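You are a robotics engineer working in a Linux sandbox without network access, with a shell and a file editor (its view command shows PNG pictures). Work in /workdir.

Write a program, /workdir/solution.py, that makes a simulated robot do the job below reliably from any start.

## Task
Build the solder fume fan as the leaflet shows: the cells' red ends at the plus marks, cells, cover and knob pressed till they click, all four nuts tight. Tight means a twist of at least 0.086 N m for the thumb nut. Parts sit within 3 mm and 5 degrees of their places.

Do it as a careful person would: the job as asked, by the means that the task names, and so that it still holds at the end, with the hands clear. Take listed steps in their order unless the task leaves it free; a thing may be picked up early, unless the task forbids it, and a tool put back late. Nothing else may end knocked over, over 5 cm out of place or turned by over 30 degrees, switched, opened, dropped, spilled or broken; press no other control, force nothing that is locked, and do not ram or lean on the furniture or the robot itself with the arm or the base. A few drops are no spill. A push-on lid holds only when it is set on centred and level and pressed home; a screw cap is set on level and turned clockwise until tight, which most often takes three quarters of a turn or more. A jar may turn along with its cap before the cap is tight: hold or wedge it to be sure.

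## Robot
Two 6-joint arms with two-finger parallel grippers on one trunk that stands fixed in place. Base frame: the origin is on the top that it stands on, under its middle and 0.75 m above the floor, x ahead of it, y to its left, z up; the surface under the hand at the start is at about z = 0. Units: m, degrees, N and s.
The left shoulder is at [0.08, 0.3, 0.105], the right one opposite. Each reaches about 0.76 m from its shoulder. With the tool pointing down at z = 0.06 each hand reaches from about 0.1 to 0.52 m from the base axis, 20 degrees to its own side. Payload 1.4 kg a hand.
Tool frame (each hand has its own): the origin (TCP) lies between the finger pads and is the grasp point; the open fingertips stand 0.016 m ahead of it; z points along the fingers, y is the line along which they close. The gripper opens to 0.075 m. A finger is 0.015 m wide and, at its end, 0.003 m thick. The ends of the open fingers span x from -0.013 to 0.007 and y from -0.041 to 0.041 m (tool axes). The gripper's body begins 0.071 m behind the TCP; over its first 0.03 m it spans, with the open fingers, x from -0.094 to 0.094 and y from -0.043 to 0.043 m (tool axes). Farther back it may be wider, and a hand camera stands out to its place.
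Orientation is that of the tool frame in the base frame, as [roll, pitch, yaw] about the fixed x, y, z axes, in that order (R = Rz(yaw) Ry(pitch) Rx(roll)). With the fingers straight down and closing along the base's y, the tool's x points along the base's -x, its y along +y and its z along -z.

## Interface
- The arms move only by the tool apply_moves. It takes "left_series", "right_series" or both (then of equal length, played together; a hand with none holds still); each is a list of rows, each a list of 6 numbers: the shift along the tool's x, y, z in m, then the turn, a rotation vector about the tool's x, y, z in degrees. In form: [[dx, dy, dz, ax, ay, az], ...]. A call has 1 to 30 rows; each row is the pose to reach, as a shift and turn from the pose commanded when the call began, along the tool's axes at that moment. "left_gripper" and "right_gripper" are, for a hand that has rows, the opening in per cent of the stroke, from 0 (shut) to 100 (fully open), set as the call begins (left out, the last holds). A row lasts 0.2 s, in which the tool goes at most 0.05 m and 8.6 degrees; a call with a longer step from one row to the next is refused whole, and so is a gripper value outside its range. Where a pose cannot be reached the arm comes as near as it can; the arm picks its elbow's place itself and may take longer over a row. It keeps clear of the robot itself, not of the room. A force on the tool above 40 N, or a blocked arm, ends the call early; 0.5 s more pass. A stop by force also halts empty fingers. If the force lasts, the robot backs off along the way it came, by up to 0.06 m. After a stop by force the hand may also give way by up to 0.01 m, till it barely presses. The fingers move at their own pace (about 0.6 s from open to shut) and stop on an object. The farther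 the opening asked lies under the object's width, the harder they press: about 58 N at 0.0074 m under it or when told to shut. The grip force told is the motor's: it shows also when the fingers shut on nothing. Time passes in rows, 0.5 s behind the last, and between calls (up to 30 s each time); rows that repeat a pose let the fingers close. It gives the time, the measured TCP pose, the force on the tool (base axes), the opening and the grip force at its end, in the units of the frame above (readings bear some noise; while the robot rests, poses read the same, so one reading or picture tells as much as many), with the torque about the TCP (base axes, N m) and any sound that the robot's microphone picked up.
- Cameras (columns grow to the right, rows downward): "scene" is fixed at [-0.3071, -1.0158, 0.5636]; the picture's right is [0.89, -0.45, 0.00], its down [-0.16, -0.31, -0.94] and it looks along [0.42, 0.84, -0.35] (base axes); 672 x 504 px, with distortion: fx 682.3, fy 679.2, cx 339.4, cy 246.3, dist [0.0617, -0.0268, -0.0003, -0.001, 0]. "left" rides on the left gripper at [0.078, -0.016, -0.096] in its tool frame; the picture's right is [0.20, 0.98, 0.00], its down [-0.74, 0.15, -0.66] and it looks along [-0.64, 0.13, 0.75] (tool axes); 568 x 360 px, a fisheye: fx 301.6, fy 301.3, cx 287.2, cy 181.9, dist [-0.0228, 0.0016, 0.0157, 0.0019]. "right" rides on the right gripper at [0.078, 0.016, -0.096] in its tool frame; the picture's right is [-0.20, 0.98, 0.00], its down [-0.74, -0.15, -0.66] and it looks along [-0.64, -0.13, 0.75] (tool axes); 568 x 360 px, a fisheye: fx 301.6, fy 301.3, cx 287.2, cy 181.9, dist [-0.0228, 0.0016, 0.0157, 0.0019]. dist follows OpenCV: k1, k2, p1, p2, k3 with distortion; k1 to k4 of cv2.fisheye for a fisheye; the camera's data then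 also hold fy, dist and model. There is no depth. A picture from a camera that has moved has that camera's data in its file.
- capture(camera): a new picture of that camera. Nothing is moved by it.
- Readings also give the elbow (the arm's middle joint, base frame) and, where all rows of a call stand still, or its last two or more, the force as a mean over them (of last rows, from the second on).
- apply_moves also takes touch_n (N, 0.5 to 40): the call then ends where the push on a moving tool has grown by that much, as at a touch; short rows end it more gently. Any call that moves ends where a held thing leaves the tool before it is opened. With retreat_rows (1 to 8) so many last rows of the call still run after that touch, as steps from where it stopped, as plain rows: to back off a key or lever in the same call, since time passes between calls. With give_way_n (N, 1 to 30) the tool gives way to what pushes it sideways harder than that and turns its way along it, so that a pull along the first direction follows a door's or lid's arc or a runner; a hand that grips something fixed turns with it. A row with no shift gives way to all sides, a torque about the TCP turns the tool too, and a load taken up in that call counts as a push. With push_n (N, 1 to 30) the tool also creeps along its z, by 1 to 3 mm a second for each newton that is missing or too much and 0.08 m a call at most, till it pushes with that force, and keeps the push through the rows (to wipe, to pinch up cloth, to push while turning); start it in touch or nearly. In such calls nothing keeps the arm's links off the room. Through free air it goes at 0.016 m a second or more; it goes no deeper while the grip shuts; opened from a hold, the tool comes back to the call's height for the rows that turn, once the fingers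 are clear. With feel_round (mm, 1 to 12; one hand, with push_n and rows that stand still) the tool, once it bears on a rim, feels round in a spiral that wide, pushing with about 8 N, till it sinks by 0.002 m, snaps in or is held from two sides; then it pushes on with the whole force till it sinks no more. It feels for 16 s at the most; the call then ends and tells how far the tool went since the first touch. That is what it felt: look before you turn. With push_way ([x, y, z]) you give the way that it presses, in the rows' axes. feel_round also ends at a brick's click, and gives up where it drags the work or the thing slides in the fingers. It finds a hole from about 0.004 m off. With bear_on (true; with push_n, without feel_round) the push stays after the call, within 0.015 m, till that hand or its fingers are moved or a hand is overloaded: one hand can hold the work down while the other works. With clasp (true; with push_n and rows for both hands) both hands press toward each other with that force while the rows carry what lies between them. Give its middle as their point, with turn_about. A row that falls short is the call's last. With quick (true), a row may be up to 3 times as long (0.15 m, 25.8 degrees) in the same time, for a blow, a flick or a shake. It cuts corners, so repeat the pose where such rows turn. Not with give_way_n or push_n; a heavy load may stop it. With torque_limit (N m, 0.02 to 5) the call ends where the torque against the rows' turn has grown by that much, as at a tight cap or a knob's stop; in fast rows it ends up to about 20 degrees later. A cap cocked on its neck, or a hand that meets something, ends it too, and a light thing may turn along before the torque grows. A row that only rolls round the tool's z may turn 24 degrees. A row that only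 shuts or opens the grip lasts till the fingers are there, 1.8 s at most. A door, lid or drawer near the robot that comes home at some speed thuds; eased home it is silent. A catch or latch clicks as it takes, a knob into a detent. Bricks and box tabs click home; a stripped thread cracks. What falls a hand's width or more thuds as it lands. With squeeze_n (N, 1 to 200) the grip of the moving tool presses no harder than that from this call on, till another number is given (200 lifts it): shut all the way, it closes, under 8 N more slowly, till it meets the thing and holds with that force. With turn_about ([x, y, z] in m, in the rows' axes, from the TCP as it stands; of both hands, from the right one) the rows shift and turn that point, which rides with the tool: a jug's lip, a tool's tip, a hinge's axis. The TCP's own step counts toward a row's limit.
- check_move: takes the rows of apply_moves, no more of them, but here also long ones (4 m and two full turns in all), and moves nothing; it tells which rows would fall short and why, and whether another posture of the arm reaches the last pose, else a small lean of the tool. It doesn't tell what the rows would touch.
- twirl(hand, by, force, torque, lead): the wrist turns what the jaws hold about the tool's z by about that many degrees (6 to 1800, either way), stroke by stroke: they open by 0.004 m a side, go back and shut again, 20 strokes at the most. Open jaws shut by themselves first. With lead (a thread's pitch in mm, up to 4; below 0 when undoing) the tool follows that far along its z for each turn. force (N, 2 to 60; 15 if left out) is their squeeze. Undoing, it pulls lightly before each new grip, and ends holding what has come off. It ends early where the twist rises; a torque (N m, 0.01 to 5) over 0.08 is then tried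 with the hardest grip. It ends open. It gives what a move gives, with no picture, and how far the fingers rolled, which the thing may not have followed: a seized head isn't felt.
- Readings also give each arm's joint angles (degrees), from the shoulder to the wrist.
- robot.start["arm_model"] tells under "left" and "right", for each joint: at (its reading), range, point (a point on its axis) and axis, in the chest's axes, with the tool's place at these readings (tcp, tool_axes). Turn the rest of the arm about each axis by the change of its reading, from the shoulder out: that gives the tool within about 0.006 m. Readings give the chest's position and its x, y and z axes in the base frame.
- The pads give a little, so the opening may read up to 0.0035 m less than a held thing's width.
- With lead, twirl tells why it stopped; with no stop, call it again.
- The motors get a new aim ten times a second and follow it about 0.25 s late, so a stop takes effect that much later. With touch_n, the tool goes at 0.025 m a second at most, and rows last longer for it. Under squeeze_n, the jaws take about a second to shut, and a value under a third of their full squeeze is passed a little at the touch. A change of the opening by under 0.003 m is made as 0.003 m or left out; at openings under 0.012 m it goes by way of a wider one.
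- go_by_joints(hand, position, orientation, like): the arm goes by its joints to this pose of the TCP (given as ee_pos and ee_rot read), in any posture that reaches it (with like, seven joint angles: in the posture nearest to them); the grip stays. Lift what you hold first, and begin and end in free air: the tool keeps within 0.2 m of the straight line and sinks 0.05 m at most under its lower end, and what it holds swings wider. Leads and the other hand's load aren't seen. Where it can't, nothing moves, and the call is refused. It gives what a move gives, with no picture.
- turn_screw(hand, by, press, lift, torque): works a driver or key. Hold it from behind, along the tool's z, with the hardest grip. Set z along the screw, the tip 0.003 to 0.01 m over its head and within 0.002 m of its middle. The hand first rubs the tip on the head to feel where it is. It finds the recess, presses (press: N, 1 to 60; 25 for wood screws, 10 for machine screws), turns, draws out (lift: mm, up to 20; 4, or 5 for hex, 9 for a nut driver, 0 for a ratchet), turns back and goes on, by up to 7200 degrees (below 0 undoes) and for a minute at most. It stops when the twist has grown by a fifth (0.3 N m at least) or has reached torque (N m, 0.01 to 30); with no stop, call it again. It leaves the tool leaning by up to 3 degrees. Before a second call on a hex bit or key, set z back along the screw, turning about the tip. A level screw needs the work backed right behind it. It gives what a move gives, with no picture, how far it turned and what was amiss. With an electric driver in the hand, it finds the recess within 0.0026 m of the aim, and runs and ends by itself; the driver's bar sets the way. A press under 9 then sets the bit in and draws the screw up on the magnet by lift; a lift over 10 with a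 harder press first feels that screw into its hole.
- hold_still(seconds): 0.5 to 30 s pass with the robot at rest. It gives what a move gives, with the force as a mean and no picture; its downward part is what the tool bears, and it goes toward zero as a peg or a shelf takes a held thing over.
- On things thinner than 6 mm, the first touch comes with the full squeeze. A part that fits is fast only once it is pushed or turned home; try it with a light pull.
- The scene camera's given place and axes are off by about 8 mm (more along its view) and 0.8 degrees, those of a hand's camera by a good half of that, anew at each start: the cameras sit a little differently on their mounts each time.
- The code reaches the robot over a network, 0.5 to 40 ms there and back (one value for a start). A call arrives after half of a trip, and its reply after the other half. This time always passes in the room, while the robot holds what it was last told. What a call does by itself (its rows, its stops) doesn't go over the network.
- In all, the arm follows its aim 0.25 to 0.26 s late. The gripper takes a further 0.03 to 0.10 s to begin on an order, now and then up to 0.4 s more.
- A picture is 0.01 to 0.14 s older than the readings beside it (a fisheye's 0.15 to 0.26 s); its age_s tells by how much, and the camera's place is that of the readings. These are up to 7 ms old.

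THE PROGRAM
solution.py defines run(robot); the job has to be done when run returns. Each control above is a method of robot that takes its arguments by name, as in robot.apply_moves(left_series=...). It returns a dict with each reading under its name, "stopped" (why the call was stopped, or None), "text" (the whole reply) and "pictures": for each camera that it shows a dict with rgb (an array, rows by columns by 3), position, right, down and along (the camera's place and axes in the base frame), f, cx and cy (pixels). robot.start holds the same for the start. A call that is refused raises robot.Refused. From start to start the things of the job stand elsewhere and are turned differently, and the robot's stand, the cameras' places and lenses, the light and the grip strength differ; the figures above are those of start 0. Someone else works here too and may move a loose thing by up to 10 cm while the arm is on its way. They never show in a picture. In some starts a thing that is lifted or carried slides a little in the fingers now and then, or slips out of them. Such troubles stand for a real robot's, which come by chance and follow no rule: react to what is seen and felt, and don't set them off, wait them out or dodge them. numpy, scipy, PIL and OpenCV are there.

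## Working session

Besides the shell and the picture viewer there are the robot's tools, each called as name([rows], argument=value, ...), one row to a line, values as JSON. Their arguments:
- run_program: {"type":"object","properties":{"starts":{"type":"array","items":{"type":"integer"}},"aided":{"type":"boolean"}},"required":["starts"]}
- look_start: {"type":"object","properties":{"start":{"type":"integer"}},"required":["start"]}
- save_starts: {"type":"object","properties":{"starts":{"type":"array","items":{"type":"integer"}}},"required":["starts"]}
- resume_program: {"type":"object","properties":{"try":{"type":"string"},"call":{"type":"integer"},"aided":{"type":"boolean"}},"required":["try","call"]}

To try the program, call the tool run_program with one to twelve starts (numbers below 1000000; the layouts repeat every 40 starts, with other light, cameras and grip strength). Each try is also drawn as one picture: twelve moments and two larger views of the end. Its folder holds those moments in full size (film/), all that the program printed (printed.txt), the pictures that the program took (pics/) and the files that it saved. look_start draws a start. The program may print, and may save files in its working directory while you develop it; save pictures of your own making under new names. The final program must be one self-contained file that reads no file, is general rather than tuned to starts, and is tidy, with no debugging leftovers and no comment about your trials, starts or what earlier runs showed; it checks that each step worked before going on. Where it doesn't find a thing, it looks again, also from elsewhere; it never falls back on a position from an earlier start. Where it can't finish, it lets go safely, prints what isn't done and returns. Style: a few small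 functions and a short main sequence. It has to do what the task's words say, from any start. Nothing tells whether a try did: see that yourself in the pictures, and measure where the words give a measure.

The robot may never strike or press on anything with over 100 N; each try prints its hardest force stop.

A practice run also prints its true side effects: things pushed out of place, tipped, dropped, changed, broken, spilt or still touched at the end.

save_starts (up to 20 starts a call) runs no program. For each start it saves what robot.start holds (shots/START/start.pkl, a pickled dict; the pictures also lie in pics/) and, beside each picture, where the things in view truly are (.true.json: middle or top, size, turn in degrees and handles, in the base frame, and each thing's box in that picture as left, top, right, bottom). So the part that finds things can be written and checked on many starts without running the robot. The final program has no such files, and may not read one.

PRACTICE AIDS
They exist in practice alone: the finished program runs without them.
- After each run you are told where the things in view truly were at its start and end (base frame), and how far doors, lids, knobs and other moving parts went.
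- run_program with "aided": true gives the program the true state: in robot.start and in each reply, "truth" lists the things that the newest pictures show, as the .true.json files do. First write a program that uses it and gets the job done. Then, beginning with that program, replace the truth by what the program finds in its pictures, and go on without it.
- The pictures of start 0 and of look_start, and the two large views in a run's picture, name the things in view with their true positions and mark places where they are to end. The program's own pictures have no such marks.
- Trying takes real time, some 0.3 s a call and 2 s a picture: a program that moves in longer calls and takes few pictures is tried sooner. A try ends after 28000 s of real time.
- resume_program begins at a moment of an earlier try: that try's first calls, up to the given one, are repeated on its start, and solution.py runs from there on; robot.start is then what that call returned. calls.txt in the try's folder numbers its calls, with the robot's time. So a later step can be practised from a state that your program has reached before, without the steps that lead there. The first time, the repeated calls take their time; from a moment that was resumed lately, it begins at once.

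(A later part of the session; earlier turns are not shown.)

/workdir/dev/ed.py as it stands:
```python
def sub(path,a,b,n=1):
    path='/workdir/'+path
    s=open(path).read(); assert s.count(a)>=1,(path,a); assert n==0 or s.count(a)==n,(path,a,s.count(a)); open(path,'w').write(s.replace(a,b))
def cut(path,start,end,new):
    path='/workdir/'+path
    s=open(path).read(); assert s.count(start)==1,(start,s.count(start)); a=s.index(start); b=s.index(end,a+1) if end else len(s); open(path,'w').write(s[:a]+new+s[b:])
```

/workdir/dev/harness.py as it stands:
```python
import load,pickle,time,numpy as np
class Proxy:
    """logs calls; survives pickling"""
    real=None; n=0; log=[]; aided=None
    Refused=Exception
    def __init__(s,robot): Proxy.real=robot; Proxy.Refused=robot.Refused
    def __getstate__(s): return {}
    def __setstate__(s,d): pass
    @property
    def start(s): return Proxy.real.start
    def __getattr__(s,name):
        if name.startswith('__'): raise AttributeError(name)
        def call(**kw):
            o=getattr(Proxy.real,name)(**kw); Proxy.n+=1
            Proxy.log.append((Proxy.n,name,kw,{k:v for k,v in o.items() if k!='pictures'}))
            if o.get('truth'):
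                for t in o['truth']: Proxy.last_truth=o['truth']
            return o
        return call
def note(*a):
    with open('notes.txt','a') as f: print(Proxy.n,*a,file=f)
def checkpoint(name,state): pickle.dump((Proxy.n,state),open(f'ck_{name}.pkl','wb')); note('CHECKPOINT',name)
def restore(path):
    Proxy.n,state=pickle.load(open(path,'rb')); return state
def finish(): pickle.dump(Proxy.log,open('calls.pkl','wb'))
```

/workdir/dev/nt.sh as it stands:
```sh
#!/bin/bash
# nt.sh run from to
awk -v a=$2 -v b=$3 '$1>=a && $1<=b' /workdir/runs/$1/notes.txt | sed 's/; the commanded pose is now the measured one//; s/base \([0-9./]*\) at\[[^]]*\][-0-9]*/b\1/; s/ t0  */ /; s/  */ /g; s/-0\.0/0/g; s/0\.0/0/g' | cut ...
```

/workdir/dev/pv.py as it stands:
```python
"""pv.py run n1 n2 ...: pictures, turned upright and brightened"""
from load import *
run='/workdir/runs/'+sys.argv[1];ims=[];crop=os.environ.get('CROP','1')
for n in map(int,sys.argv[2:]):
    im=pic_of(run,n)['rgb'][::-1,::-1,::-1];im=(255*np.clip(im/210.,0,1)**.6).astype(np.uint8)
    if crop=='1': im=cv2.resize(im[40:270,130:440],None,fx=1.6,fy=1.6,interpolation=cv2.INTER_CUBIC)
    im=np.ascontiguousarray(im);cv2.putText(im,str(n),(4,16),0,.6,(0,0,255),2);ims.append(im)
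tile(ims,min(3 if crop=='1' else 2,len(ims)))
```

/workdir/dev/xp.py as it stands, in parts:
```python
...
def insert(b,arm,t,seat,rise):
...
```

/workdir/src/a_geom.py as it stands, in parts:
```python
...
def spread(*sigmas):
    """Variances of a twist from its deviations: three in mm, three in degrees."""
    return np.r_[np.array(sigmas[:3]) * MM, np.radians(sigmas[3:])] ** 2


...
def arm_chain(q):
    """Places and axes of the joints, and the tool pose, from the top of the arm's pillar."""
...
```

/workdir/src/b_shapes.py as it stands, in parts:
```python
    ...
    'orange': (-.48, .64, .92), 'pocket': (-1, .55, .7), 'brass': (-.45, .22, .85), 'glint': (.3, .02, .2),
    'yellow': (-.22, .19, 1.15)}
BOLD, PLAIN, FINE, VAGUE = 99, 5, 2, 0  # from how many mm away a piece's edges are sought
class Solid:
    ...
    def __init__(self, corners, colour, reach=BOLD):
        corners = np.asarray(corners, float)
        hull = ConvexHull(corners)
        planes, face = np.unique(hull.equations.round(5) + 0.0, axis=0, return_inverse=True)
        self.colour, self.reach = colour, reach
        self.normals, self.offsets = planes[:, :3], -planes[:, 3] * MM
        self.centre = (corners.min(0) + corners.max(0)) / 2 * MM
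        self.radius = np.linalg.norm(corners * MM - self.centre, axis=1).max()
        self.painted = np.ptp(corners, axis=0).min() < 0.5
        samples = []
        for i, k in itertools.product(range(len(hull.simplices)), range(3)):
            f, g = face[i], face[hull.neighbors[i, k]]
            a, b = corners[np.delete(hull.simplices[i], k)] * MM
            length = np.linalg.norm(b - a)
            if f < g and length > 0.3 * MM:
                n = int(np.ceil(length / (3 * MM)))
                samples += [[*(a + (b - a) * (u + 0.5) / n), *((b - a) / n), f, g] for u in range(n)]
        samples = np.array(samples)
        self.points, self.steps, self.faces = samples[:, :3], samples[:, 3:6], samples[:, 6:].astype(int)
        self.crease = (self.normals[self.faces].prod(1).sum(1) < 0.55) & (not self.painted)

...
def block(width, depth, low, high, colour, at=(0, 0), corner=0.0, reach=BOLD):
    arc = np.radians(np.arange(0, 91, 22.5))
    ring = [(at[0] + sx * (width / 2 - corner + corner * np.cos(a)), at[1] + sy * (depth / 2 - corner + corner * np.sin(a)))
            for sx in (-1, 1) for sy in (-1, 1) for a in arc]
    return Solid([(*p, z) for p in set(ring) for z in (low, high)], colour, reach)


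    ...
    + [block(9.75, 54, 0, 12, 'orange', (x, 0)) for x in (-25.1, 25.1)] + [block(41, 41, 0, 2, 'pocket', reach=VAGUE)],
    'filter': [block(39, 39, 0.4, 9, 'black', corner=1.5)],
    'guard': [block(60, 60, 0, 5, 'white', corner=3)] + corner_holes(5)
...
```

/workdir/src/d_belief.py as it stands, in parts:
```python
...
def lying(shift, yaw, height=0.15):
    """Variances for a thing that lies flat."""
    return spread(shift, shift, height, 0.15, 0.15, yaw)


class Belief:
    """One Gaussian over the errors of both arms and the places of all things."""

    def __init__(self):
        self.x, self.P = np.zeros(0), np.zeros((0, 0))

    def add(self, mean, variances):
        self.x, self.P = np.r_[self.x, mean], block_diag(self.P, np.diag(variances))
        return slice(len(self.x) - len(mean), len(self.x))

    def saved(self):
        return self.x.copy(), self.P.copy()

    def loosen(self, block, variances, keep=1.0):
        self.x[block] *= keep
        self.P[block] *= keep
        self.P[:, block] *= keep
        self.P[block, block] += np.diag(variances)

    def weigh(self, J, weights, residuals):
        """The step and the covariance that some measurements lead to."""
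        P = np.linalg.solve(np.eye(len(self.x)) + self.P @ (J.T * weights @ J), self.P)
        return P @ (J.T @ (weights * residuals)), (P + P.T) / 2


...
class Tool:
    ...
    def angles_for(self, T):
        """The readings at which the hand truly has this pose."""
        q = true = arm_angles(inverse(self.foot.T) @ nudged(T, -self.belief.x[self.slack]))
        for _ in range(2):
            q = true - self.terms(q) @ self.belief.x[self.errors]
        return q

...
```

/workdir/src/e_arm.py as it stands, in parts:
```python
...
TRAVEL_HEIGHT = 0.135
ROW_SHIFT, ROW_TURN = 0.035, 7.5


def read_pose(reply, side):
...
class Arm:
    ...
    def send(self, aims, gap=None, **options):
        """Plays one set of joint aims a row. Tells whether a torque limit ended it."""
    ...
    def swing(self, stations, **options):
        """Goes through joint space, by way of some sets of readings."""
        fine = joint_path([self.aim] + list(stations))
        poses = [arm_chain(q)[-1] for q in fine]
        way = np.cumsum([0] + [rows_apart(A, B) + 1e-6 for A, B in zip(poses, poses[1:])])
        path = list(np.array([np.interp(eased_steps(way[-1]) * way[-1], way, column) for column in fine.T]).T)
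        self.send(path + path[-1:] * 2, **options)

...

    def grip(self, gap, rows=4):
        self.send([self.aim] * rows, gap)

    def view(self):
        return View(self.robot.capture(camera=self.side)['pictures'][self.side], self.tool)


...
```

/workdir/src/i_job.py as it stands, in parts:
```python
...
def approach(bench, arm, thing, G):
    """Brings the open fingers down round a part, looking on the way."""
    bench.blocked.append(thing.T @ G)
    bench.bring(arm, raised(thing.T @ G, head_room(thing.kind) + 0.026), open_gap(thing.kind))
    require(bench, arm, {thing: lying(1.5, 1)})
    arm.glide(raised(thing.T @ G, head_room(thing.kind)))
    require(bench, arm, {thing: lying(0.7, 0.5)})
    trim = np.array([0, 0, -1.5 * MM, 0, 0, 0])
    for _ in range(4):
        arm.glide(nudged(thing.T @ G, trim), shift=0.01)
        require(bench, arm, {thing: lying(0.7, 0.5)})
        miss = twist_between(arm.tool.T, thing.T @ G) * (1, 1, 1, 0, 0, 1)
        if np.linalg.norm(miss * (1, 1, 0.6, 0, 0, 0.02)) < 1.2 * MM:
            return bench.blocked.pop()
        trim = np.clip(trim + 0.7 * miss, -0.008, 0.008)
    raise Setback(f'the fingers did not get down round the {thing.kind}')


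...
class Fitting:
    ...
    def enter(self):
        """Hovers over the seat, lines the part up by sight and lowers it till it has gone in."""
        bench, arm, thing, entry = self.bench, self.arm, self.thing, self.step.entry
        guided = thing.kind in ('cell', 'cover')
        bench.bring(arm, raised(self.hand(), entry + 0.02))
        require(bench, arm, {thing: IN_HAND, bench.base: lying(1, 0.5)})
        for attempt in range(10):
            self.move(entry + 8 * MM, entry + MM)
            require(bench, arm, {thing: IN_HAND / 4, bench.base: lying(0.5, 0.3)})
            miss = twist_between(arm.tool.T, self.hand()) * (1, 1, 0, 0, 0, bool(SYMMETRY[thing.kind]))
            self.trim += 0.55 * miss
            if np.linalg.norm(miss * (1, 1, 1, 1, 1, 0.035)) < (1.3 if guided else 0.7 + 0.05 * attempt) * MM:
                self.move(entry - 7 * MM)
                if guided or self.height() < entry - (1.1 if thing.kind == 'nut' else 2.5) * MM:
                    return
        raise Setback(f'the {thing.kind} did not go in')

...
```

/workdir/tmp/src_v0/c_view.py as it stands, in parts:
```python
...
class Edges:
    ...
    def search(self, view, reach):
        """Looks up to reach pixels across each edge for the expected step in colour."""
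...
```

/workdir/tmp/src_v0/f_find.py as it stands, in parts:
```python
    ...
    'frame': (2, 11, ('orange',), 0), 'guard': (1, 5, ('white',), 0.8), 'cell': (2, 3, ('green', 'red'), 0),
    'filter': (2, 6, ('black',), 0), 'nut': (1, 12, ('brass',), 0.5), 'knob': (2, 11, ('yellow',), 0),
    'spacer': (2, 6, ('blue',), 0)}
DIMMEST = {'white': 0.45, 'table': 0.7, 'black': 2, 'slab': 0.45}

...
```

View /workdir/start0/pics/000_scene.png

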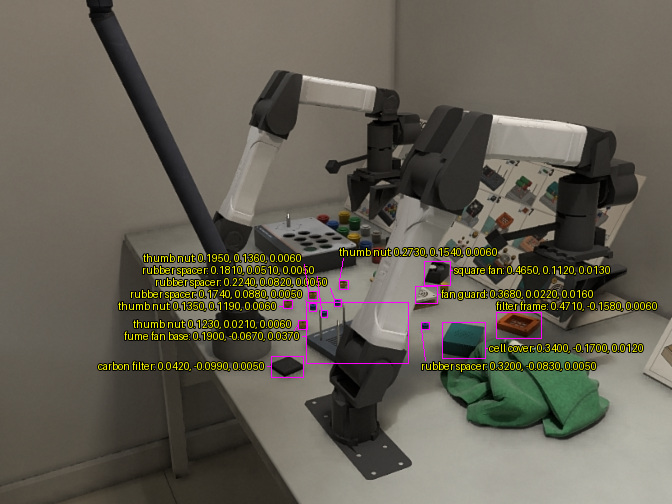

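```bash
cd /workdir && cat dev/load.py; ls shots | head -50; cat dev/t_stock.py; cat dev/t_dry.py
```

```text
import glob,os,pickle,json,time,sys
os.environ.setdefault('OMP_NUM_THREADS','1');os.environ.setdefault('OPENBLAS_NUM_THREADS','1')
for _f in sorted(glob.glob(os.environ.get('SRC','/workdir/src')+'/*.py')): exec(compile(open(_f).read(),_f,'exec'))
np.set_printoptions(linewidth=200,suppress=True,precision=2)
def show(view,pix=(),good=None,sc=2,crop=None):
    im=(255*np.clip(view.rgb[:,:,::-1]/210.,0,1)**0.65).astype(np.uint8)
    im=cv2.resize(im,None,fx=sc,fy=sc,interpolation=cv2.INTER_CUBIC)
    for i,uv in enumerate(pix):
        cv2.circle(im,tuple((((uv+.5)*sc-.5)*16).astype(int).tolist()),14,(0,255,0) if good is None or good[i] else (255,0,255),-1,cv2.LINE_AA,4)
    im=np.ascontiguousarray(im[::-1,::-1])
    if crop: im=im[int(crop[1]*sc):int(crop[3]*sc),int(crop[0]*sc):int(crop[2]*sc)]
    return im
def tile(ims,cols,name='/workdir/tmp/a.png'):
    ims=list(ims)
    H=max(i.shape[0] for i in ims);W=max(i.shape[1] for i in ims)
    ims=[np.pad(i,((0,H-i.shape[0]),(0,W-i.shape[1]),(0,0))) for i in ims]
    while len(ims)%cols: ims.append(ims[0]*0)
    cv2.imwrite(name,np.vstack([np.hstack(ims[i:i+cols]) for i in range(0,len(ims),cols)]))
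KIND={'fume fan base':'base','rubber spacer':'spacer','square fan':'fan','filter frame':'frame','carbon filter':'filter','fan guard':'guard','round cell':'cell','thumb nut':'nut','cell cover':'cover'}
def kind_of(t): return KIND.get(t['name'],'knob' if 'knob' in t['name'] else None)
def true_pose(t):
    k=kind_of(t); c=t['centre']
    z={'cell':c[2],'guard':t['foot_top_z'][0]}.get(k,0)
    return flat_pose((c[0],c[1],z),t['yaw'])
def nominal(side):
    s=1 if side=='left' else -1
    return pose((.0782,-s*.0163,-.0958),Rotation.from_euler('xyz',(-41.04,0,90-s*11.705),degrees=True).as_matrix())
PIL={'left':np.array([.06,.3,.105]),'right':np.array([.06,-.3,.105])}
def truth_of(s,extra=()):
    tr={}
    for f in glob.glob(f'/workdir/shots/{s%40}/pics/*.true.json'):
        for t in json.load(open(f))['things']: tr[(t['name'],tuple(t['centre'][:2]))]=t
    for t in extra: tr.setdefault((t['name'],tuple(t['centre'][:2])),t)
    return [t for t in tr.values() if kind_of(t)]
class FakeRobot:
    start=pickle.load(open('/workdir/shots/0/start.pkl','rb'))
def load_survey(path,arms):
    L=pickle.load(open(path,'rb'));views=[]
    for l in L:
        t=arms[l['side']].tool;t.q,t.play,t.gap=l['q'],l['play'],l['gap'];v=View(l['pic'],t);v.T=t.camera.T;v.side=l['side'];views.append(v)
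    s=int(path.split('start')[1].split('/')[0])
    return views,truth_of(s,[t for l in L for t in l.get('truth') or []])
def rect(views,T,half,res=.25,power=6):
    g=np.arange(-half,half,res)*MM;X,Y=np.meshgrid(g,-g);P=act(T,np.stack([X,Y,0*X],-1));acc=0;W=1e-12
    for v in views:
        px=v.pixels(P);e=v.T[:3,3];d=np.linalg.norm(P-e,axis=-1);s=slice(None,None,8)
        Tt=v.T@inverse(v.tool.camera.local);pcs=[(so,Tt@pose((0,sd*v.gap/2,0))) for sd in FINGERS for so in FINGERS[sd]]+[(PALM,Tt)]
        free=np.isinf(cast(pcs,e,((P-e)/d[...,None])[s,s].reshape(-1,3))[0]).reshape(d[s,s].shape)
        free=cv2.resize(cv2.erode(free.astype(np.uint8),np.ones((3,3))),d.shape[::-1])
        w=(v.inside(px)*free*(.2/d)**power)[...,None];acc=acc+w*cv2.remap(v.rgb,px.astype(np.float32),None,cv2.INTER_CUBIC);W=W+w
    im=(255*np.clip(acc/W/210,0,1)**.65).astype(np.uint8)[:,:,::-1].copy()
    for k in np.arange(-(half//10)*10,half,10): 
        i=int((k+half)/res);im[i,:6]=im[:6,i]=(0,0,255)
    return im
def calibrated(path):
    B=Belief();arms={s:Arm(FakeRobot,s,B) for s in PIL};views,tr=load_survey(path,arms);things=[]
    for t in tr:
        th=Thing(B,kind_of(t)); th.put(None,true_pose(t),spread(1,1,.15,.15,.15,1)); things.append(th)
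    P0=B.P.copy()
    for p in range(3):
        B.P=P0.copy()
        for v in views: observe(B,v,things,things)
    return B,arms,views,things
def pic_of(run,n):
    """picture taken by call n (by the proxy's count)"""
    caps=[l[0] for l in pickle.load(open(run+'/calls.pkl','rb')) if l[1]=='capture']
    fs=sorted([x for x in glob.glob(run+'/pics/*.png') if '/000_' not in x],key=lambda x:int(x.split('/')[-1].split('_')[0]))[-len(caps):]
    p=fs[caps.index(n)];j=json.load(open(p[:-3]+'json'));j['rgb']=cv2.imread(p)[:,:,::-1];return j
0
1
10
11
12
13
14
15
16
17
18
19
2
20
21
22
23
24
25
26
27
28
29
3
30
31
32
33
34
35
36
37
38
39
4
5
6
7
8
9
from load import *
paths=[p for p in sorted(glob.glob('/workdir/runs/*/survey.pkl')) if not sys.argv[1:] or any(a in p for a in sys.argv[1:])]
def one(path):
    b=Bench(FakeRobot);arms={a.side:a for a in b.arms};views,tr=load_survey(path,arms);t0=time.time()
    try: b.take_stock(views)
    except Setback as e: return f'{path} {e}'
    pr=[];un=[];off=b.base.T-[true_pose(x) for x in tr if kind_of(x)=='base'][0]
    for t in b.things:
        ts=[true_pose(x) for x in tr if kind_of(x)==t.kind]
        if not t.known: un.append('MISSING '+t.kind);continue
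        d=[np.linalg.norm((t.T-x-off)[:2,3]) for x in ts]
        if d and min(d)<.03: pr.append((t,ts[np.argmin(d)]))
        elif t.kind!='knob': un.append(f'?{t.kind}{t.T[:2,3]}')
    P=np.array([t.T[:2,3] for t,_ in pr]);Q=np.array([x[:2,3] for _,x in pr]);p=(P-P.mean(0))@[1,1j];q=(Q-Q.mean(0))@[1,1j];r=np.vdot(p,q);r/=abs(r);e=abs(p*r-q)*1e3
    sy=lambda t:SYMMETRY[t.kind] or 1e-9
    ye=[abs((yaw_of(t.T)+np.degrees(np.angle(r))-yaw_of(x)+sy(t)/2)%sy(t)-sy(t)/2) for t,x in pr];ze=[abs(t.T[2,3]-x[2,3])*1e3 for t,x in pr]
    pickle.dump((b,views),open(path.replace('survey','stock'),'wb'))
    return '%s %.0fs shift %s rot %.1f err med %.1f max %.1f(%s) yaw %.1f(%s) z %.1f(%s) fing %.2f %s'%(path[14:-11],time.time()-t0,(P-Q).mean(0)*1e3,np.degrees(np.angle(r)),np.median(e),e.max(),pr[e.argmax()][0].kind,max(ye),pr[np.argmax(ye)][0].kind,max(ze),pr[np.argmax(ze)][0].kind,min(np.median([v.scores[v.tool][0] for v in views if v.side==s]) for s in arms),un)
import multiprocessing as mp
cv2.setNumThreads(1)
with mp.Pool(2) as p:
    for r in p.imap(one,paths): print(r)
"""kinematic dry run: no pictures, perfect arm"""
import load
from load import *
import traceback;VERB=os.environ.get('V')
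class Dry:
    Refused=KeyError
    def __init__(s):
        s.start=dict(FakeRobot.start);s.r=dict(s.start);s.T={k:read_pose(s.r,k) for k in PIL};s.t=0;s.n=0;s.b=None;s.kind=None;s.minroom=1;s.pics=0
    def apply_moves(s,**kw):
        side='left' if 'left_series' in kw else 'right';rows=np.array(kw[side+'_series']);k=3 if kw.get('quick') else 1;assert 1<=len(rows)<=30
        P=[pose()]+[pose(r[:3],Rotation.from_rotvec(r[3:],degrees=True).as_matrix()) for r in rows]
        for A,B in zip(P,P[1:]):
            t=twist_between(A,B)
            assert np.linalg.norm(t[:3])<=.05*k and np.degrees(np.linalg.norm(t[3:]))<=8.6*k,('step',t)
        arm=s.b.arms[side=='right']
        for B in P[1:]:
            q=arm_angles(inverse(arm.pillar)@s.T[side]@B);assert joint_room(q)>0,q
            T=arm.tool.pose_at(q)
            if T[0,3]<.24:
                c=Obstacles([s.b.trunk]).clearances(arm,T,round(min(kw.get(side+'_gripper',arm.tool.gap/.00075)*.00075,.075),3));s.minroom=min(s.minroom,c.min())
                if c.min()<0 and VERB: print(s.kind,side,[f.name for f in traceback.extract_stack()[-7:-2]],T[:3,3]*1e3,q,c*1e3)
        s.T[side]=s.T[side]@P[-1];s.t+=.2*len(rows)+.5;s.n+=1
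        r=s.r;r[side+'_ee_pos']=s.T[side][:3,3];r[side+'_ee_rot']=Rotation.from_matrix(s.T[side][:3,:3]).as_euler('xyz',degrees=True)
        if side+'_gripper' in kw:
            g=kw[side+'_gripper']*.00075;w=(GRIPS[s.kind][0]-1.2)*MM if s.kind else 0
            r[side+'_finger_gap']=max(g,w);r[side+'_grasp_force']=10*(g<w)
        r['stopped']=None;r['heard']='snap'
        if 'torque_limit' in kw and s.step.part.parent is s.b.base:
            p=s.step.part;ang=np.abs(rows[-1,3:]).max();p.anchor=raised(p.anchor,-ang/360*.7*MM);s.strokes.append(ang)
            if p.local[2,3]<.0674: p.anchor=s.step.seat;r['stopped']='torque'
        return r
def one(s):
    r=Dry();b=Bench(r);r.b=b;out=[];t0=time.process_time()
    b.trunk.put(None,pose(),np.zeros(6));b.clutter=np.zeros(field_grid(MAP_CELL,0).shape[:2],bool)
    for t in truth_of(s):
        th=[x for x in b.things if x.kind==kind_of(t) and not x.known]
        if th: th[0].put(None,true_pose(t),np.zeros(6))
    for k,t in enumerate(b.things):
        if not t.known: t.put(None,flat_pose((*next(Planner(b,t).spots(t))[:2],LEVELS.get(t.kind,(0,))[-1]*MM)),np.zeros(6))
    def sight(arm,d): r.pics+=1;return []
    b.sight=sight;steps=leaflet();log=[]
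    load.print=lambda m:log.append(m+'@'+','.join(x.name for x in traceback.extract_tb(sys.exception().__traceback__)[2:]))
    cg=load.choose_grip
    def choose(bench,parts,step):
        thing,arm,G,ideal=o=cg(bench,parts,step);c=Planner(bench,thing).cost(arm,thing.T@G,open_gap(thing.kind),head_room(thing.kind))
        out.append('%s%s%d %.0f/%.0f'%(step.kind[:2],arm.side[0].upper(),round((180-tilt_of(G))/10*-np.sign(G[2,0])),c,ideal)) if c>2.5 or ideal>2.5 or tilt_of(G)<165 else 0;return o
    load.choose_grip=choose
    ff=load.Fitting.finish
    def fin(self):
        if self.thing.kind=='nut': self.move(3.4*MM);self.height=lambda:3.4*MM
        ff(self)
    load.Fitting.finish=fin
    try:
        for st in steps+steps[-4:]:
            r.kind=st.kind;r.step=st;r.strokes=[];carry_out(b,st,steps)
            if len(r.strokes)>1: out.append('[%d]'%r.strokes[0])
    except Setback as e: log.append('GIVE UP '+str(e))
    load.choose_grip=cg;load.Fitting.finish=ff
    return '%2d t%d n%d p%d cpu%d room%.0f '%(s,r.t,r.n,r.pics,time.process_time()-t0,r.minroom*1e3)+' '.join(out)+' '+' '.join(dict.fromkeys(log))
if __name__=='__main__':
    import multiprocessing as mp
    cv2.setNumThreads(1)
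    with mp.Pool(2) as p:
        for r in p.imap(one,[int(a) for a in sys.argv[1:]] or range(40)): print(r,flush=True)
```

```bash
cd /workdir && dev/nt.sh 027_start3 0 60 250 | head -30; grep -n "STEP\|!!" runs/027_start3/notes.txt | cut -c1-150 | head -40
```

```text
36 t53 stock base:at[254.2 -11.1 0.3]-95 trunk:at[ 1.4 -1.9 -0. ]2 cover:at[ 295.5 -177.5 -0.1]94 fan:at[471.1 89.8 -0. ]12 frame:at[472.6 -22.3 0. ]3 guard:at[376.4 35.6 13. ]3 cell:at[353.1 133.5 14.1]-87 cell:at[391.4 134.3 13.9]93 filter:at[153.6
36 t53 STEP 0 cell cpu 43 rss 297
36 t53 choose left at[353.1 133.5 14.1]-87 lean 10 head -87 ideal 0.4
38 approach l f0.95 cell 0.64/98 at[352.7 133.3 14.1]-87 
40 approach l f0.72 cell 0.61/100 at[352.6 133.3 14.1]-86 
42 approach l f0.62 cell 0.56/101 at[352.1 133.6 14.2]-86 
43 t94 grip 0 -> 16.9 52N
45 pick l f0.71 cell 0.66/74 in[-8.0 0.9 7.7|0.2 0 0.7] 
48 enter l f0.72 cell 0.71/75 in[-0.8 0.2 -0.2|-0.1 0.9 -0.4] b00/0 
50 enter l f0.60 cell 0.61/75 in[-0.6 0.1 -0.4|-0.1 1.3 -0.3] b00/0 
52 enter l f0.64 cell 0.60/75 in[-0.6 0.1 -0.4|-0.1 1.3 -0.3] b00/0 lastmiss[-1.2 -0.9 0|0 0 -0.4]
54 enter l f0.65 cell 0.61/75 in[-0.7 0.1 -0.3|-0.1 1.3 -0.3] b0.70/377 lastmiss[1.2 -0.6 0|0 0 0.2]
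55 t112 move 5.0 h 7.9 [0.2, 0.1, 0.6] gap 16.9
56 t113 move -4.0 h 5.6 [1.3, -2.4, 6.5] gap 16.9
57 t115 heard snap F [-0.4 0.1 5.6]
57 t115 move -10 h 1.0 [-0.4, 0.1, 5.6] gap 16.9
58 t117 move -1.0 h 1.3 [-2.6, 2.2, 0.1] gap 16.9
59 t118 grip 23.0 -> 23.0 0N
2:36 t53 STEP 0 cell cpu 43 rss 297
20:61 t0 STEP 1 cell cpu 47 rss 297
38:88 t0 STEP 2 cover cpu 48 rss 297
57:114 t0 STEP 3 knob cpu 51 rss 297
79:145 t0 STEP 4 spacer cpu 55 rss 297
81:189 t0 !! Setback: the spacer was not found. @try_step,find
83:230 t0 !! Setback: the spacer was not found. @try_step,find
85:271 t0 !! Setback: the spacer was not found. @try_step,find
92:289 t612 !! Setback: the right hand was stopped (stopped in row 2 (right hand): the held thing left the tool; the commanded pose is now the measure
110:314 t0 STEP 5 spacer cpu 96 rss 297
115:322 t660 !! Setback: the right hand was stopped (stopped in row 4 (right hand): the held thing left the tool; the commanded pose is now the measur
133:347 t0 STEP 6 spacer cpu 102 rss 297
140:359 t713 !! Setback: the right hand was stopped (stopped in row 2 (right hand): the held thing left the tool; the commanded pose is now the measur
159:386 t0 STEP 7 spacer cpu 108 rss 297
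162:389 t0 !! Setback: the spacer is not where it should be. @try_step,mount,pick,approach,require
164:423 t0 !! Setback: the spacer was not found. @try_step,find
169:441 t0 !! Setback: the spacer is not where it should be. @try_step,mount,pick,approach,require
175:453 t0 !! Setback: the spacer is not where it should be. @try_step,mount,pick,approach,require
180:467 t0 !! Setback: the spacer is not where it should be. @try_step,mount,pick,approach,require
182:501 t0 !! Setback: the spacer was not found. @try_step,find
184:541 t0 !! Setback: the spacer was not found. @try_step,find
186:581 t0 !! Setback: the spacer was not found. @try_step,find
188:621 t0 !! Setback: the spacer was not found. @try_step,find
190:661 t0 !! Setback: the spacer was not found. @try_step,find
191:661 t0 !! Giving up: the spacer could not be fitted. @carry_out
192:662 t1413 !! Not done: spacer, fan, frame, filter, guard, nut, nut, nut, nut. 
```

```bash
cd /workdir && cat > dev/t_where.py <<'E'
from load import *
import collections
P=collections.defaultdict(list)
for s in range(40):
    tr={}
    for f in glob.glob(f'/workdir/shots/{s}/pics/*.true.json'):
        for t in json.load(open(f))['things']: tr[(t['name'],tuple(t['centre'][:2]))]=t
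    for t in tr.values(): P[t['name']].append((*t['centre'][:2],s))
for k,v in P.items():
    v=np.array(v);print('%-22s n%3d x %.3f..%.3f y %.3f..%.3f'%(k,len(v),v[:,0].min(),v[:,0].max(),v[:,1].min(),v[:,1].max()))
E
cd dev && python t_where.py; cd ..; ls runs/027_start3 runs/027_start3/film | head -60; CROP=0 python dev/pv.py 027_start3 19 21 23 25
```

```text
fume fan base          n 40 x 0.134..0.267 y -0.128..0.078
rubber spacer          n151 x 0.049..0.500 y -0.317..0.204
square fan             n 40 x 0.403..0.484 y 0.010..0.178
filter frame           n 40 x 0.144..0.483 y -0.244..0.067
carbon filter          n 40 x 0.003..0.471 y -0.193..0.165
fan guard              n 40 x 0.302..0.380 y -0.027..0.132
round cell             n 80 x 0.239..0.403 y 0.071..0.262
thumb nut              n155 x -0.032..0.350 y -0.075..0.321
cell cover             n 40 x 0.229..0.461 y -0.269..-0.079
speed knob             n  8 x 0.211..0.473 y -0.182..0.027
lever sleeve           n  1 x 0.422..0.422 y 0.304..0.304
blue arcade button     n  4 x 0.359..0.409 y 0.303..0.303
red arcade button      n  1 x 0.409..0.409 y 0.245..0.245
runs/027_start3:
calls.pkl
calls.txt
ck_0.pkl
ck_1.pkl
ck_2.pkl
ck_3.pkl
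ck_4.pkl
ck_5.pkl
ck_6.pkl
ck_7.pkl
film
film.png
notes.txt
pics
printed.txt
solution.py
src.txt
start.pkl

runs/027_start3/film:
00_0s.png
01_40s.png
02_107s.png
03_155s.png
04_215s.png
05_308s.png
06_484s.png
07_675s.png
08_883s.png
09_1034s.png
10_1217s.png
11_1413s.pngTraceback (most recent call last):
  File "/workdir/dev/pv.py", line 5, in <module>
    im=pic_of(run,n)['rgb'][::-1,::-1,::-1];im=(255*np.clip(im/210.,0,1)**.6).astype(np.uint8)
       ~~~~~~^^^^^^^
  File "/workdir/dev/load.py", line 68, in pic_of
    p=fs[caps.index(n)];j=json.load(open(p[:-3]+'json'));j['rgb']=cv2.imread(p)[:,:,::-1];return j
         ~~~~~~~~~~^^^
ValueError: 19 is not in list
```

View /workdir/tmp/a.png

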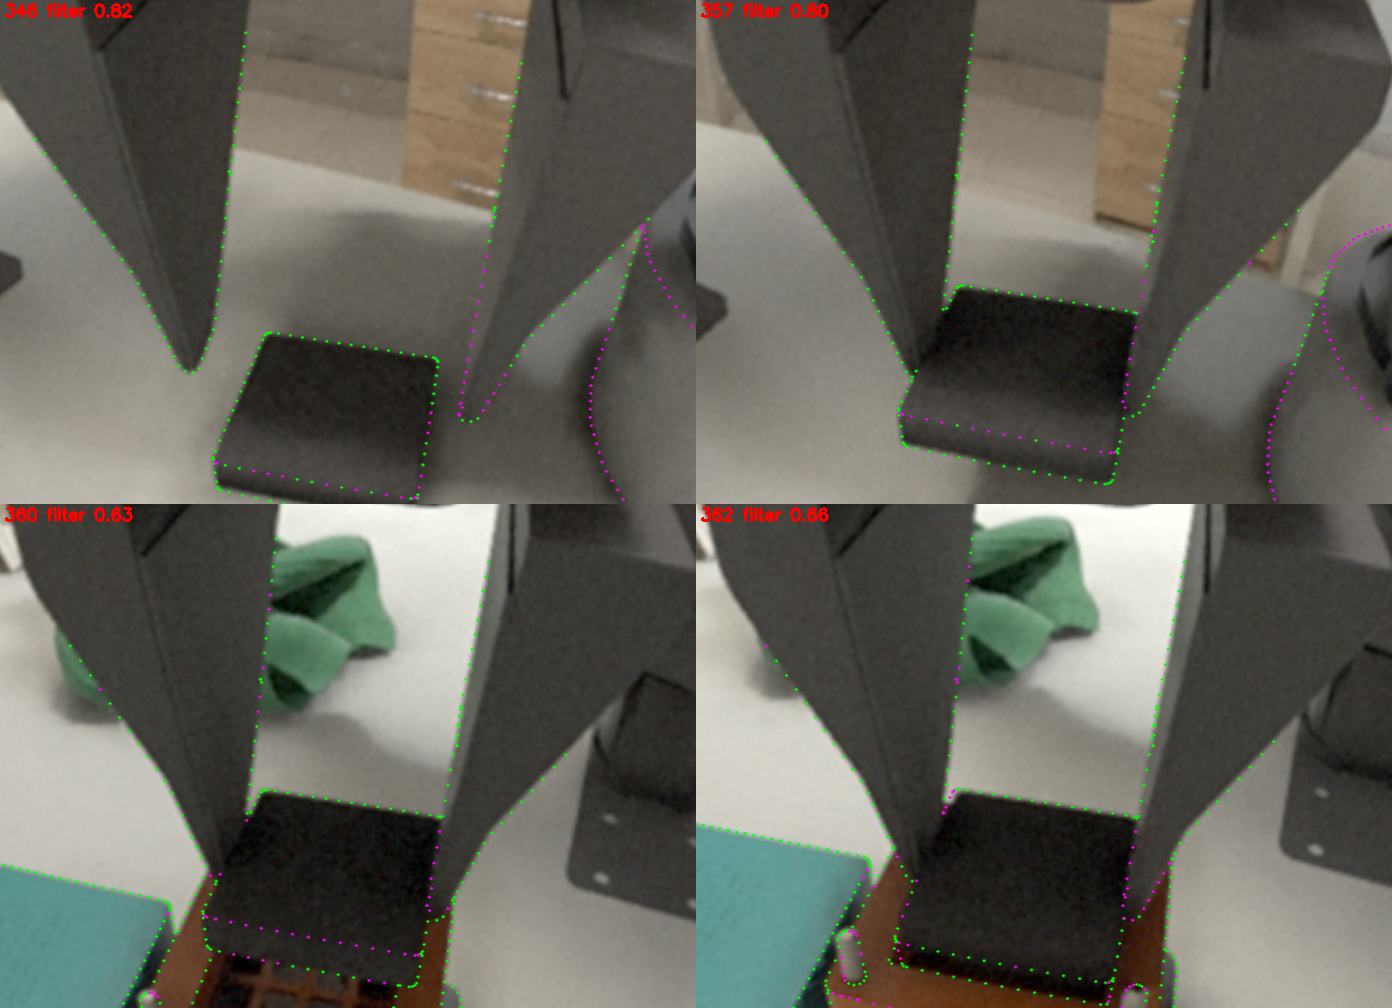

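```bash
cd /workdir && CROP=0 python dev/pv.py 027_start3 20 22 24 26 28 34 2>&1 | tail -1; python - <<'E'
import pickle
L=pickle.load(open('/workdir/runs/027_start3/calls.pkl','rb'))
print([(l[0],l[2].get('camera')) for l in L[:40] if l[1]=='capture'])
E
```

```text
ValueError: 20 is not in list
[(3, 'left'), (5, 'left'), (7, 'left'), (9, 'left'), (11, 'left'), (13, 'left'), (15, 'left'), (17, 'left'), (21, 'right'), (23, 'right'), (25, 'right'), (27, 'right'), (29, 'right'), (31, 'right'), (33, 'right'), (35, 'right'), (38, 'left'), (40, 'left')]
```

```bash
cd /workdir && CROP=0 python dev/pv.py 027_start3 21 23 25 27 29 35 2>&1 | tail -1; dev/nt.sh 027_start3 36 36 900 | head -1
```

```text
36 t53 stock base:at[254.2 -11.1 0.3]-95 trunk:at[ 1.4 -1.9 -0. ]2 cover:at[ 295.5 -177.5 -0.1]94 fan:at[471.1 89.8 -0. ]12 frame:at[472.6 -22.3 0. ]3 guard:at[376.4 35.6 13. ]3 cell:at[353.1 133.5 14.1]-87 cell:at[391.4 134.3 13.9]93 filter:at[153.6 -36.2 0. ]-3 nut:at[95.9 41.8 -0. ]1 nut:at[229.6 100.6 0. ]-0 nut:at[171.9 146.8 -0.1]-0 nut:at[254.9 204.3 0. ]0 knob:at[398. -51.5 -0.1]1 spacer:at[380.5 -94.8 0. ]-2 spacer:at[152.2 21.6 -0. ]-0 spacer:at[ 455.9 -172.4 -0. ]0 spacer:MISSING
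```

View /workdir/tmp/a.png

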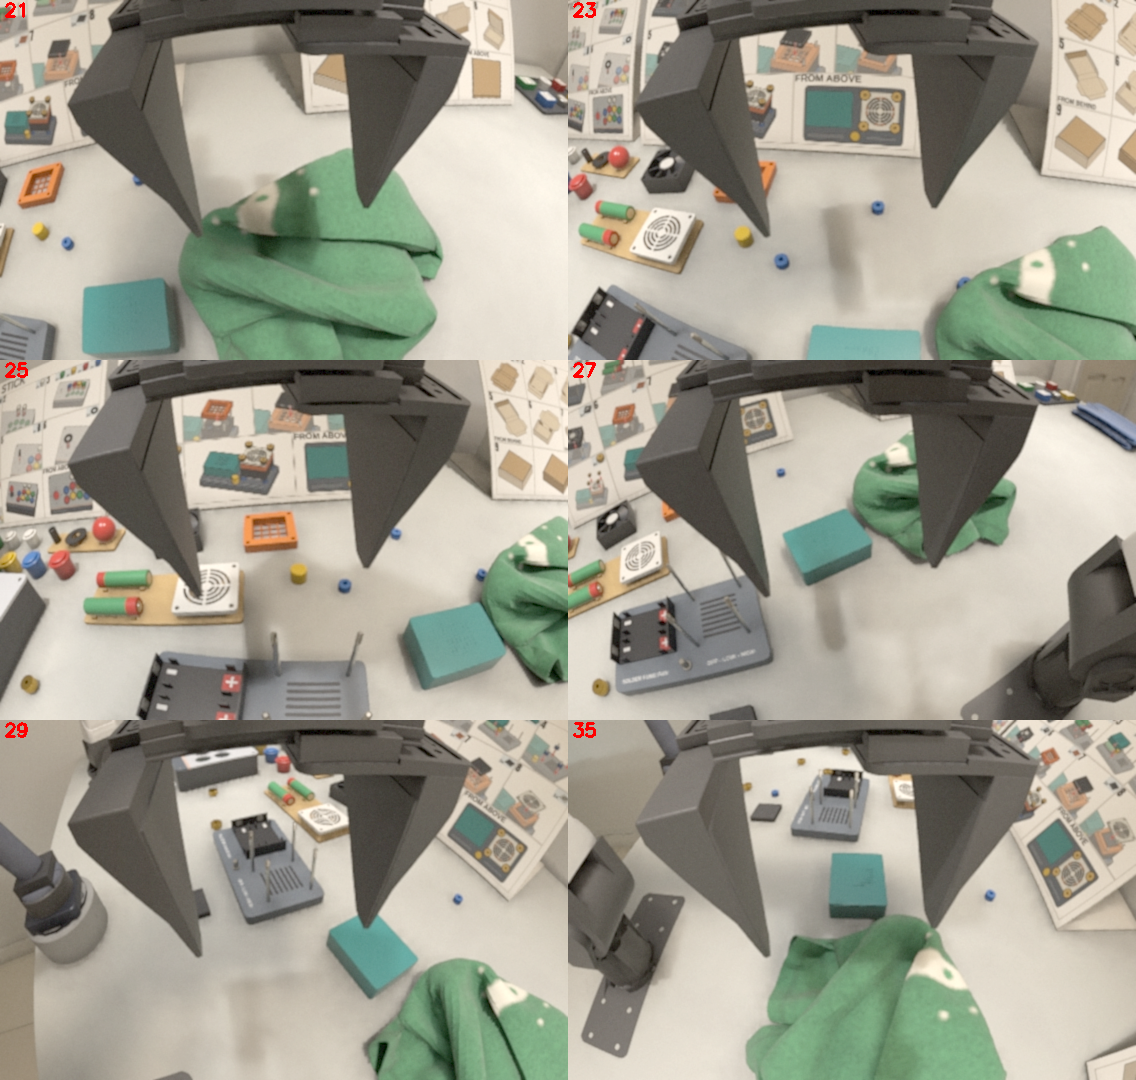

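```bash
cd /workdir && python - <<'E'
import pickle,glob,re
for r in sorted(glob.glob('/workdir/runs/027_*')):
    L=pickle.load(open(r+'/calls.pkl','rb'));out=[]
    for i,l in enumerate(L):
        if l[1]!='apply_moves': continue
        s='left' if 'left_series' in l[2] else 'right';g=l[2].get(s+'_gripper');o=l[3]
        st=o['stopped']
        if (g and abs(g-14)<.1) or (st and 'left the' in st):
            out.append('%d%s%s %.1f/%.0f%s'%(l[0],s[0],'G' if g else 'M%d'%len(l[2][s+'_series']),o[s+'_finger_gap']*1e3,o[s+'_grasp_force'],'!'+re.search(r'row (\d+)',st).group(1) if st else ''))
    print(r[-8:],' | '.join(out))
E
```

```text
7_start0 154rG 11.2/6 | 182lG 11.5/7!2 | 190lG 11.5/6 | 219lG 11.5/6 | 249rG 9.7/16!3 | 259rG 11.2/5
_start15 147rG 11.2/6 | 178lG 11.5/7!5 | 186lG 11.5/3!5 | 194lG 13.9/0!2 | 202lG 11.2/5 | 232rG 10.9/4!3
_start18 216lG 11.2/6!2 | 224lG 10.9/6 | 247lG 11.5/8!2 | 270lG 11.2/6 | 305lG 12.9/0!1 | 306lM6 11.2/4!1 | 328lG 11.2/20!5 | 336lG 10.1/0 | 372lG 10.5/30 | 373lM5 12.3/12!5
7_start2 141rG 11.1/6 | 167lG 9.5/20!2 | 182lG 9.9/17!2 | 195lG 11.1/8 | 278rG 11.8/16 | 298rM7 13.4/0!5 | 316rG 11.2/5 | 349lG 9.8/16!2
_start24 157lG 11.2/4 | 195rG 16.1/0!2 | 205rG 11.1/5 | 230rG 11.2/6!2 | 240rG 11.2/6 | 272lG 9.7/15!4 | 282lG 11.1/6
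7_start3 289rG 13.5/0!2 | 299rG 11.2/5 | 322rG 8.6/39!4 | 330rG 11.2/5 | 359rG 11.2/5!2 | 367rG 11.0/5
_start37 162rG 11.6/6 | 188lG 9.9/15!2 | 196lG 11.0/5 | 226rG 9.6/18!2 | 236rG 11.3/5 | 259rG 13.6/0 | 270rG 11.3/3
7_start5 156rG 11.0/3!3 | 170rG 11.0/5 | 196lG 11.2/5!2 | 206lG 11.2/6 | 234rG 11.8/6!3 | 271lG 11.0/5 | 289lG 11.5/7
```

```bash
cd /workdir && grep -l "squeeze_n" runs/*/calls.txt | head; grep -n "squeeze" dev/xp.py | head; grep -h "grip" runs/0{13,14,15,16,17,18,19,20}_*/notes.txt 2>/dev/null | head -30
```

```text
28:    arm.grip({'spacer':.0105,'filter':.036}.get(thing.kind,0),rows=4,squeeze_n=200);state(arm,'shut',arm.reply[arm.side+'_grasp_force'])
202 0 H [ 1.4 -0.7 17.6] grip (0.0112, 5.3) seen True [ 0.71 31.07] [ 0.4  0.1 16.1]
212 1 H [-0.3 -0.8 17.1] grip (0.0112, 5.9) seen True [ 0.58 31.96] [-1.1  0.  16.4]
221 2 H [-0.2  0.9 17.9] grip (0.0115, 7.0) seen True [ 0.58 30.96] [-1.1  0.1 16.7]
231 3 H [ 0.2 -0.8 19.3] grip (0.0115, 6.4) seen True [ 0.71 30.94] [-0.   0.1 18.5]
240 4 H [ 0.4 -2.2 18.7] grip (0.0115, 5.9) seen True [ 0.79 32.98] [ 0.4  0.1 18.2]
251 5 H [-0.4 -0.1 16.4] grip (0.0115, 6.6) seen True [ 0.92 31.  ] [-0.9  0.2 16.1]
261 6 H [ 0.5 -1.5 17.9] grip (0.0115, 4.6) seen True [ 0.61 33.06] [ 0.6  0.1 16.9]
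271 7 H [-0.4  0.6 20.8] grip (0.0112, 5.3) seen True [ 0.76 29.86] [-0.4  0.2 20.5]
282 0 H [ 0.   0.1 17.5] grip (0.0112, 5.7) seen True [ 0.63 32.04] [-0.5  0.  16.3]
291 1 H [-0.  -0.9 18.2] grip (0.0112, 6.4) seen True [ 0.92 30.98] [-0.6  0.2 17.4]
301 2 H [-0.1  2.1 17.6] grip (0.0115, 7.0) seen True [ 0.89 31.97] [-0.8  0.2 17.1]
310 3 H [ 0.1 -0.  20.9] grip (0.0115, 4.9) seen True [ 0.71 33.87] [ 0.5  0.1 20.2]
320 4 H [-0.2 -2.7 17. ] grip (0.0122, 9.4) seen True [ 0.52 37.91] [-1.9 -0.  15.7]
331 5 H [-0.2  0.1 17.3] grip (0.0112, 5.8) seen True [ 0.67 30.98] [-0.4  0.1 16.9]
341 6 H [-0.3 -1.  19.2] grip (0.0112, 7.0) seen True [ 0.8  29.93] [-1.5  0.1 17. ]
350 7 H [-0.3 -0.5 22. ] grip (0.0115, 7.3) seen True [ 0.63 32.78] [-1.1  0.1 20.5]
374 twirl t640 lag [0. 0. 0.] F [ 0.2  0.3 -0.2] Tz 0.02 gap 0.0 [-1.6 -2.1 31.6] [  55.37  -20.72  126.79   76.44    1.98 -113.8 ] {'stopped': 'the grip shut on nothing', 'fingers rolled': 110.0, 'strokes': 3}
```

```bash
cd /workdir && cp -r src tmp/src_027 && cat > tmp/e1.py <<'E'
import sys;sys.path.insert(0,'/workdir/dev')
from ed import *
# filter
sub('src/b_shapes.py',"""    'yellow': (-.22, .19, 1.15)}""","""    'yellow': (-.22, .19, 1.15), 'foam': (-1.35, 0, 0)}""")
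sub('src/b_shapes.py',"< 0.55) & (not self.painted)","< 0.55) & (not self.painted and colour != 'foam')")
sub('src/b_shapes.py',"block(39, 39, 0.4, 9, 'black', corner=1.5)","block(39, 39, 0.4, 9, 'foam', corner=1.5)")
sub('src/f_find.py',"'filter': (2, 6, ('black',), 0)","'filter': (2, 6, ('foam',), 0)")
sub('src/f_find.py',"'black': 2, 'slab'","'black': 2, 'foam': 2, 'slab'")
# drift
sub('src/d_belief.py','''class Belief:''','''def pushed(shift, yaw):
    """Variances for a thing that may have been pushed along."""
    return spread(shift, shift, 0, 0, 0, yaw)


class Belief:''')
sub('src/i_job.py',"thing: lying(1.5, 1)}","thing: pushed(1.5, 1)}")
sub('src/i_job.py',"lying(0.7, 0.5)","pushed(0.7, 0.5)",0)
sub('src/i_job.py',"bench.base: lying(","bench.base: pushed(",0)
# arm
sub('src/e_arm.py',"ROW_SHIFT, ROW_TURN = 0.035, 7.5\n","ROW_SHIFT, ROW_TURN = 0.035, 7.5\nSTIFFNESS = np.array([80, 80, 80, 9, 9, 9])  # of the joints, N m per radian\n")
cut('src/e_arm.py',"    def grip(self","    def view(self",'''    def bear_down(self, T, point, force):
        """Aims so that the soft joints keep the pose T while the hand presses down on a point of its frame."""
        q = self.tool.angles_for(T)
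        places, axes, tool = arm_chain(q)
        aim = q - np.degrees(force * np.cross(axes, act(tool, point) - places)[:, 2] / STIFFNESS)
        self.swing([np.clip(aim, LOWEST + 0.3, HIGHEST - 0.3)])

    def grip(self, gap, rows=4):
        """Moves the fingers. A soft part that rebounds from them ends a call early, so it is repeated."""
        aims = [self.aim] * rows
        for _ in range(3):
            with contextlib.suppress(Setback):
                return self.send(aims, gap)

    def clasps(self):
        return self.squeeze > 2 and self.tool.gap > 3 * MM

''')
E
python tmp/e1.py; grep -h "filter" runs/027_*/notes.txt | grep -i "choose" | head -3; grep -h "grip 36" runs/027_*/notes.txt | head -5;  grep -h "grip 0.0 ->" runs/027_*/notes.txt | awk '{print $6}' | sort -n | uniq -c | tr '\n' ' '; dev/nt.sh 027_start15 225 330 150 | head -40
```

```text
355 t574    grip 36.0 -> 38.2 16N
403 t645    grip 36.0 -> 38.2 16N
447 t710    grip 36.0 -> 38.2 17N
494 t779    grip 36.0 -> 38.2 17N
543 t849    grip 36.0 -> 38.2 16N
      1 15.1       2 15.2       1 15.3       2 15.4       1 15.5       1 15.7       2 16.8       8 16.9       4 17.0       3 17.1       1 56.8       2 56.9       6 57.0       1 57.1       1 58.7       4 58.9       1 59.0 225 approach r f0.73 spacer 0.98/49 at[ 166. -179.8 0.1]-1 
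227 approach r f0.65 spacer 0.98/50 at[ 166. -179.8 0.2]-2 
229 approach r f0.63 spacer 0.98/50 at[ 166. -180. 0.4]-2 lastmiss[0.1 -2.1 1.6|0 0 -1.1]
231 approach r f0.64 spacer 0.98/50 at[ 165.8 -180. 0.5]-3 lastmiss[-0.1 -1.6 1.6|0 0 -0.6]
232 t391 !! Setback: the right hand was stopped (stopped in row 3 (right hand): the held thing left the tool). @try_step,mount,pick,grip,send
232 t391 choose right at[ 165.8 -180. 0.5]-3 lean 0 head 102 ideal 5.1
234 t398 heard thud F [-0.1 0. 1.4]
235 approach r f0.93 spacer 00/0 at[ 165.9 -180.1 0.5]-3 LOST 
235 !! Setback: the spacer is not where it should be. @try_step,mount,pick,approach,require
235 find spacer
248 found spacer at[416.2 277.6 0. ]-0
248 choose left at[416.2 277.6 0. ]-0 lean 10 head 30 ideal 5.1
251 approach l f0.83 spacer 00/0 at[416.2 277.6 0. ]-0 LOST 
251 !! Setback: the spacer is not where it should be. @try_step,mount,pick,approach,require
251 find spacer
262 found spacer at[ 286. -177.9 -0. ]0
262 choose right at[ 286. -177.9 -0. ]0 lean 0 head -60 ideal 5.1
265 approach r f0.92 spacer 1.00/1 at[ 284.1 -173.2 -0. ]-0 
267 approach r f0.97 spacer 00/0 at[ 284.1 -173.2 -0. ]-0 LOST 
267 !! Setback: the spacer is not where it should be. @try_step,mount,pick,approach,require
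267 find spacer
270 found spacer at[ 94.8 -197.9 -0. ]-0
270 choose right at[ 94.8 -197.9 -0. ]-0 lean 0 head 30 ideal 5.1
273 t480 !! Setback: no way leads to a pose. @try_step,mount,pick,approach,bring,travel
273 t480 choose right at[ 94.8 -197.9 -0. ]-0 lean 0 head 135 ideal 5.1
278 t499 !! Setback: no way leads to a pose. @try_step,mount,pick,approach,bring,travel
278 t499 choose right at[ 94.8 -197.9 -0. ]-0 lean 0 head -15 ideal 5.1
284 t526 !! Setback: no way leads to a pose. @try_step,mount,pick,approach,bring,travel
284 t526 choose right at[ 94.8 -197.9 -0. ]-0 lean 0 head 165 ideal 5.1
290 t553 !! Setback: no way leads to a pose. @try_step,mount,pick,approach,bring,travel
290 t553 choose right at[ 94.8 -197.9 -0. ]-0 lean 0 head 15 ideal 5.1
294 t570 !! Setback: no way leads to a pose. @try_step,mount,pick,approach,bring,travel
294 t570 choose right at[ 94.8 -197.9 -0. ]-0 lean -10 head 45 ideal 5.1
298 t582 !! Setback: no way leads to a pose. @try_step,mount,pick,approach,bring,travel
298 t582 !! Giving up: the spacer could not be fitted. @carry_out
300 t586 !! Not done: spacer, spacer, fan, frame, filter, guard, nut, nut, nut, nut. 
```

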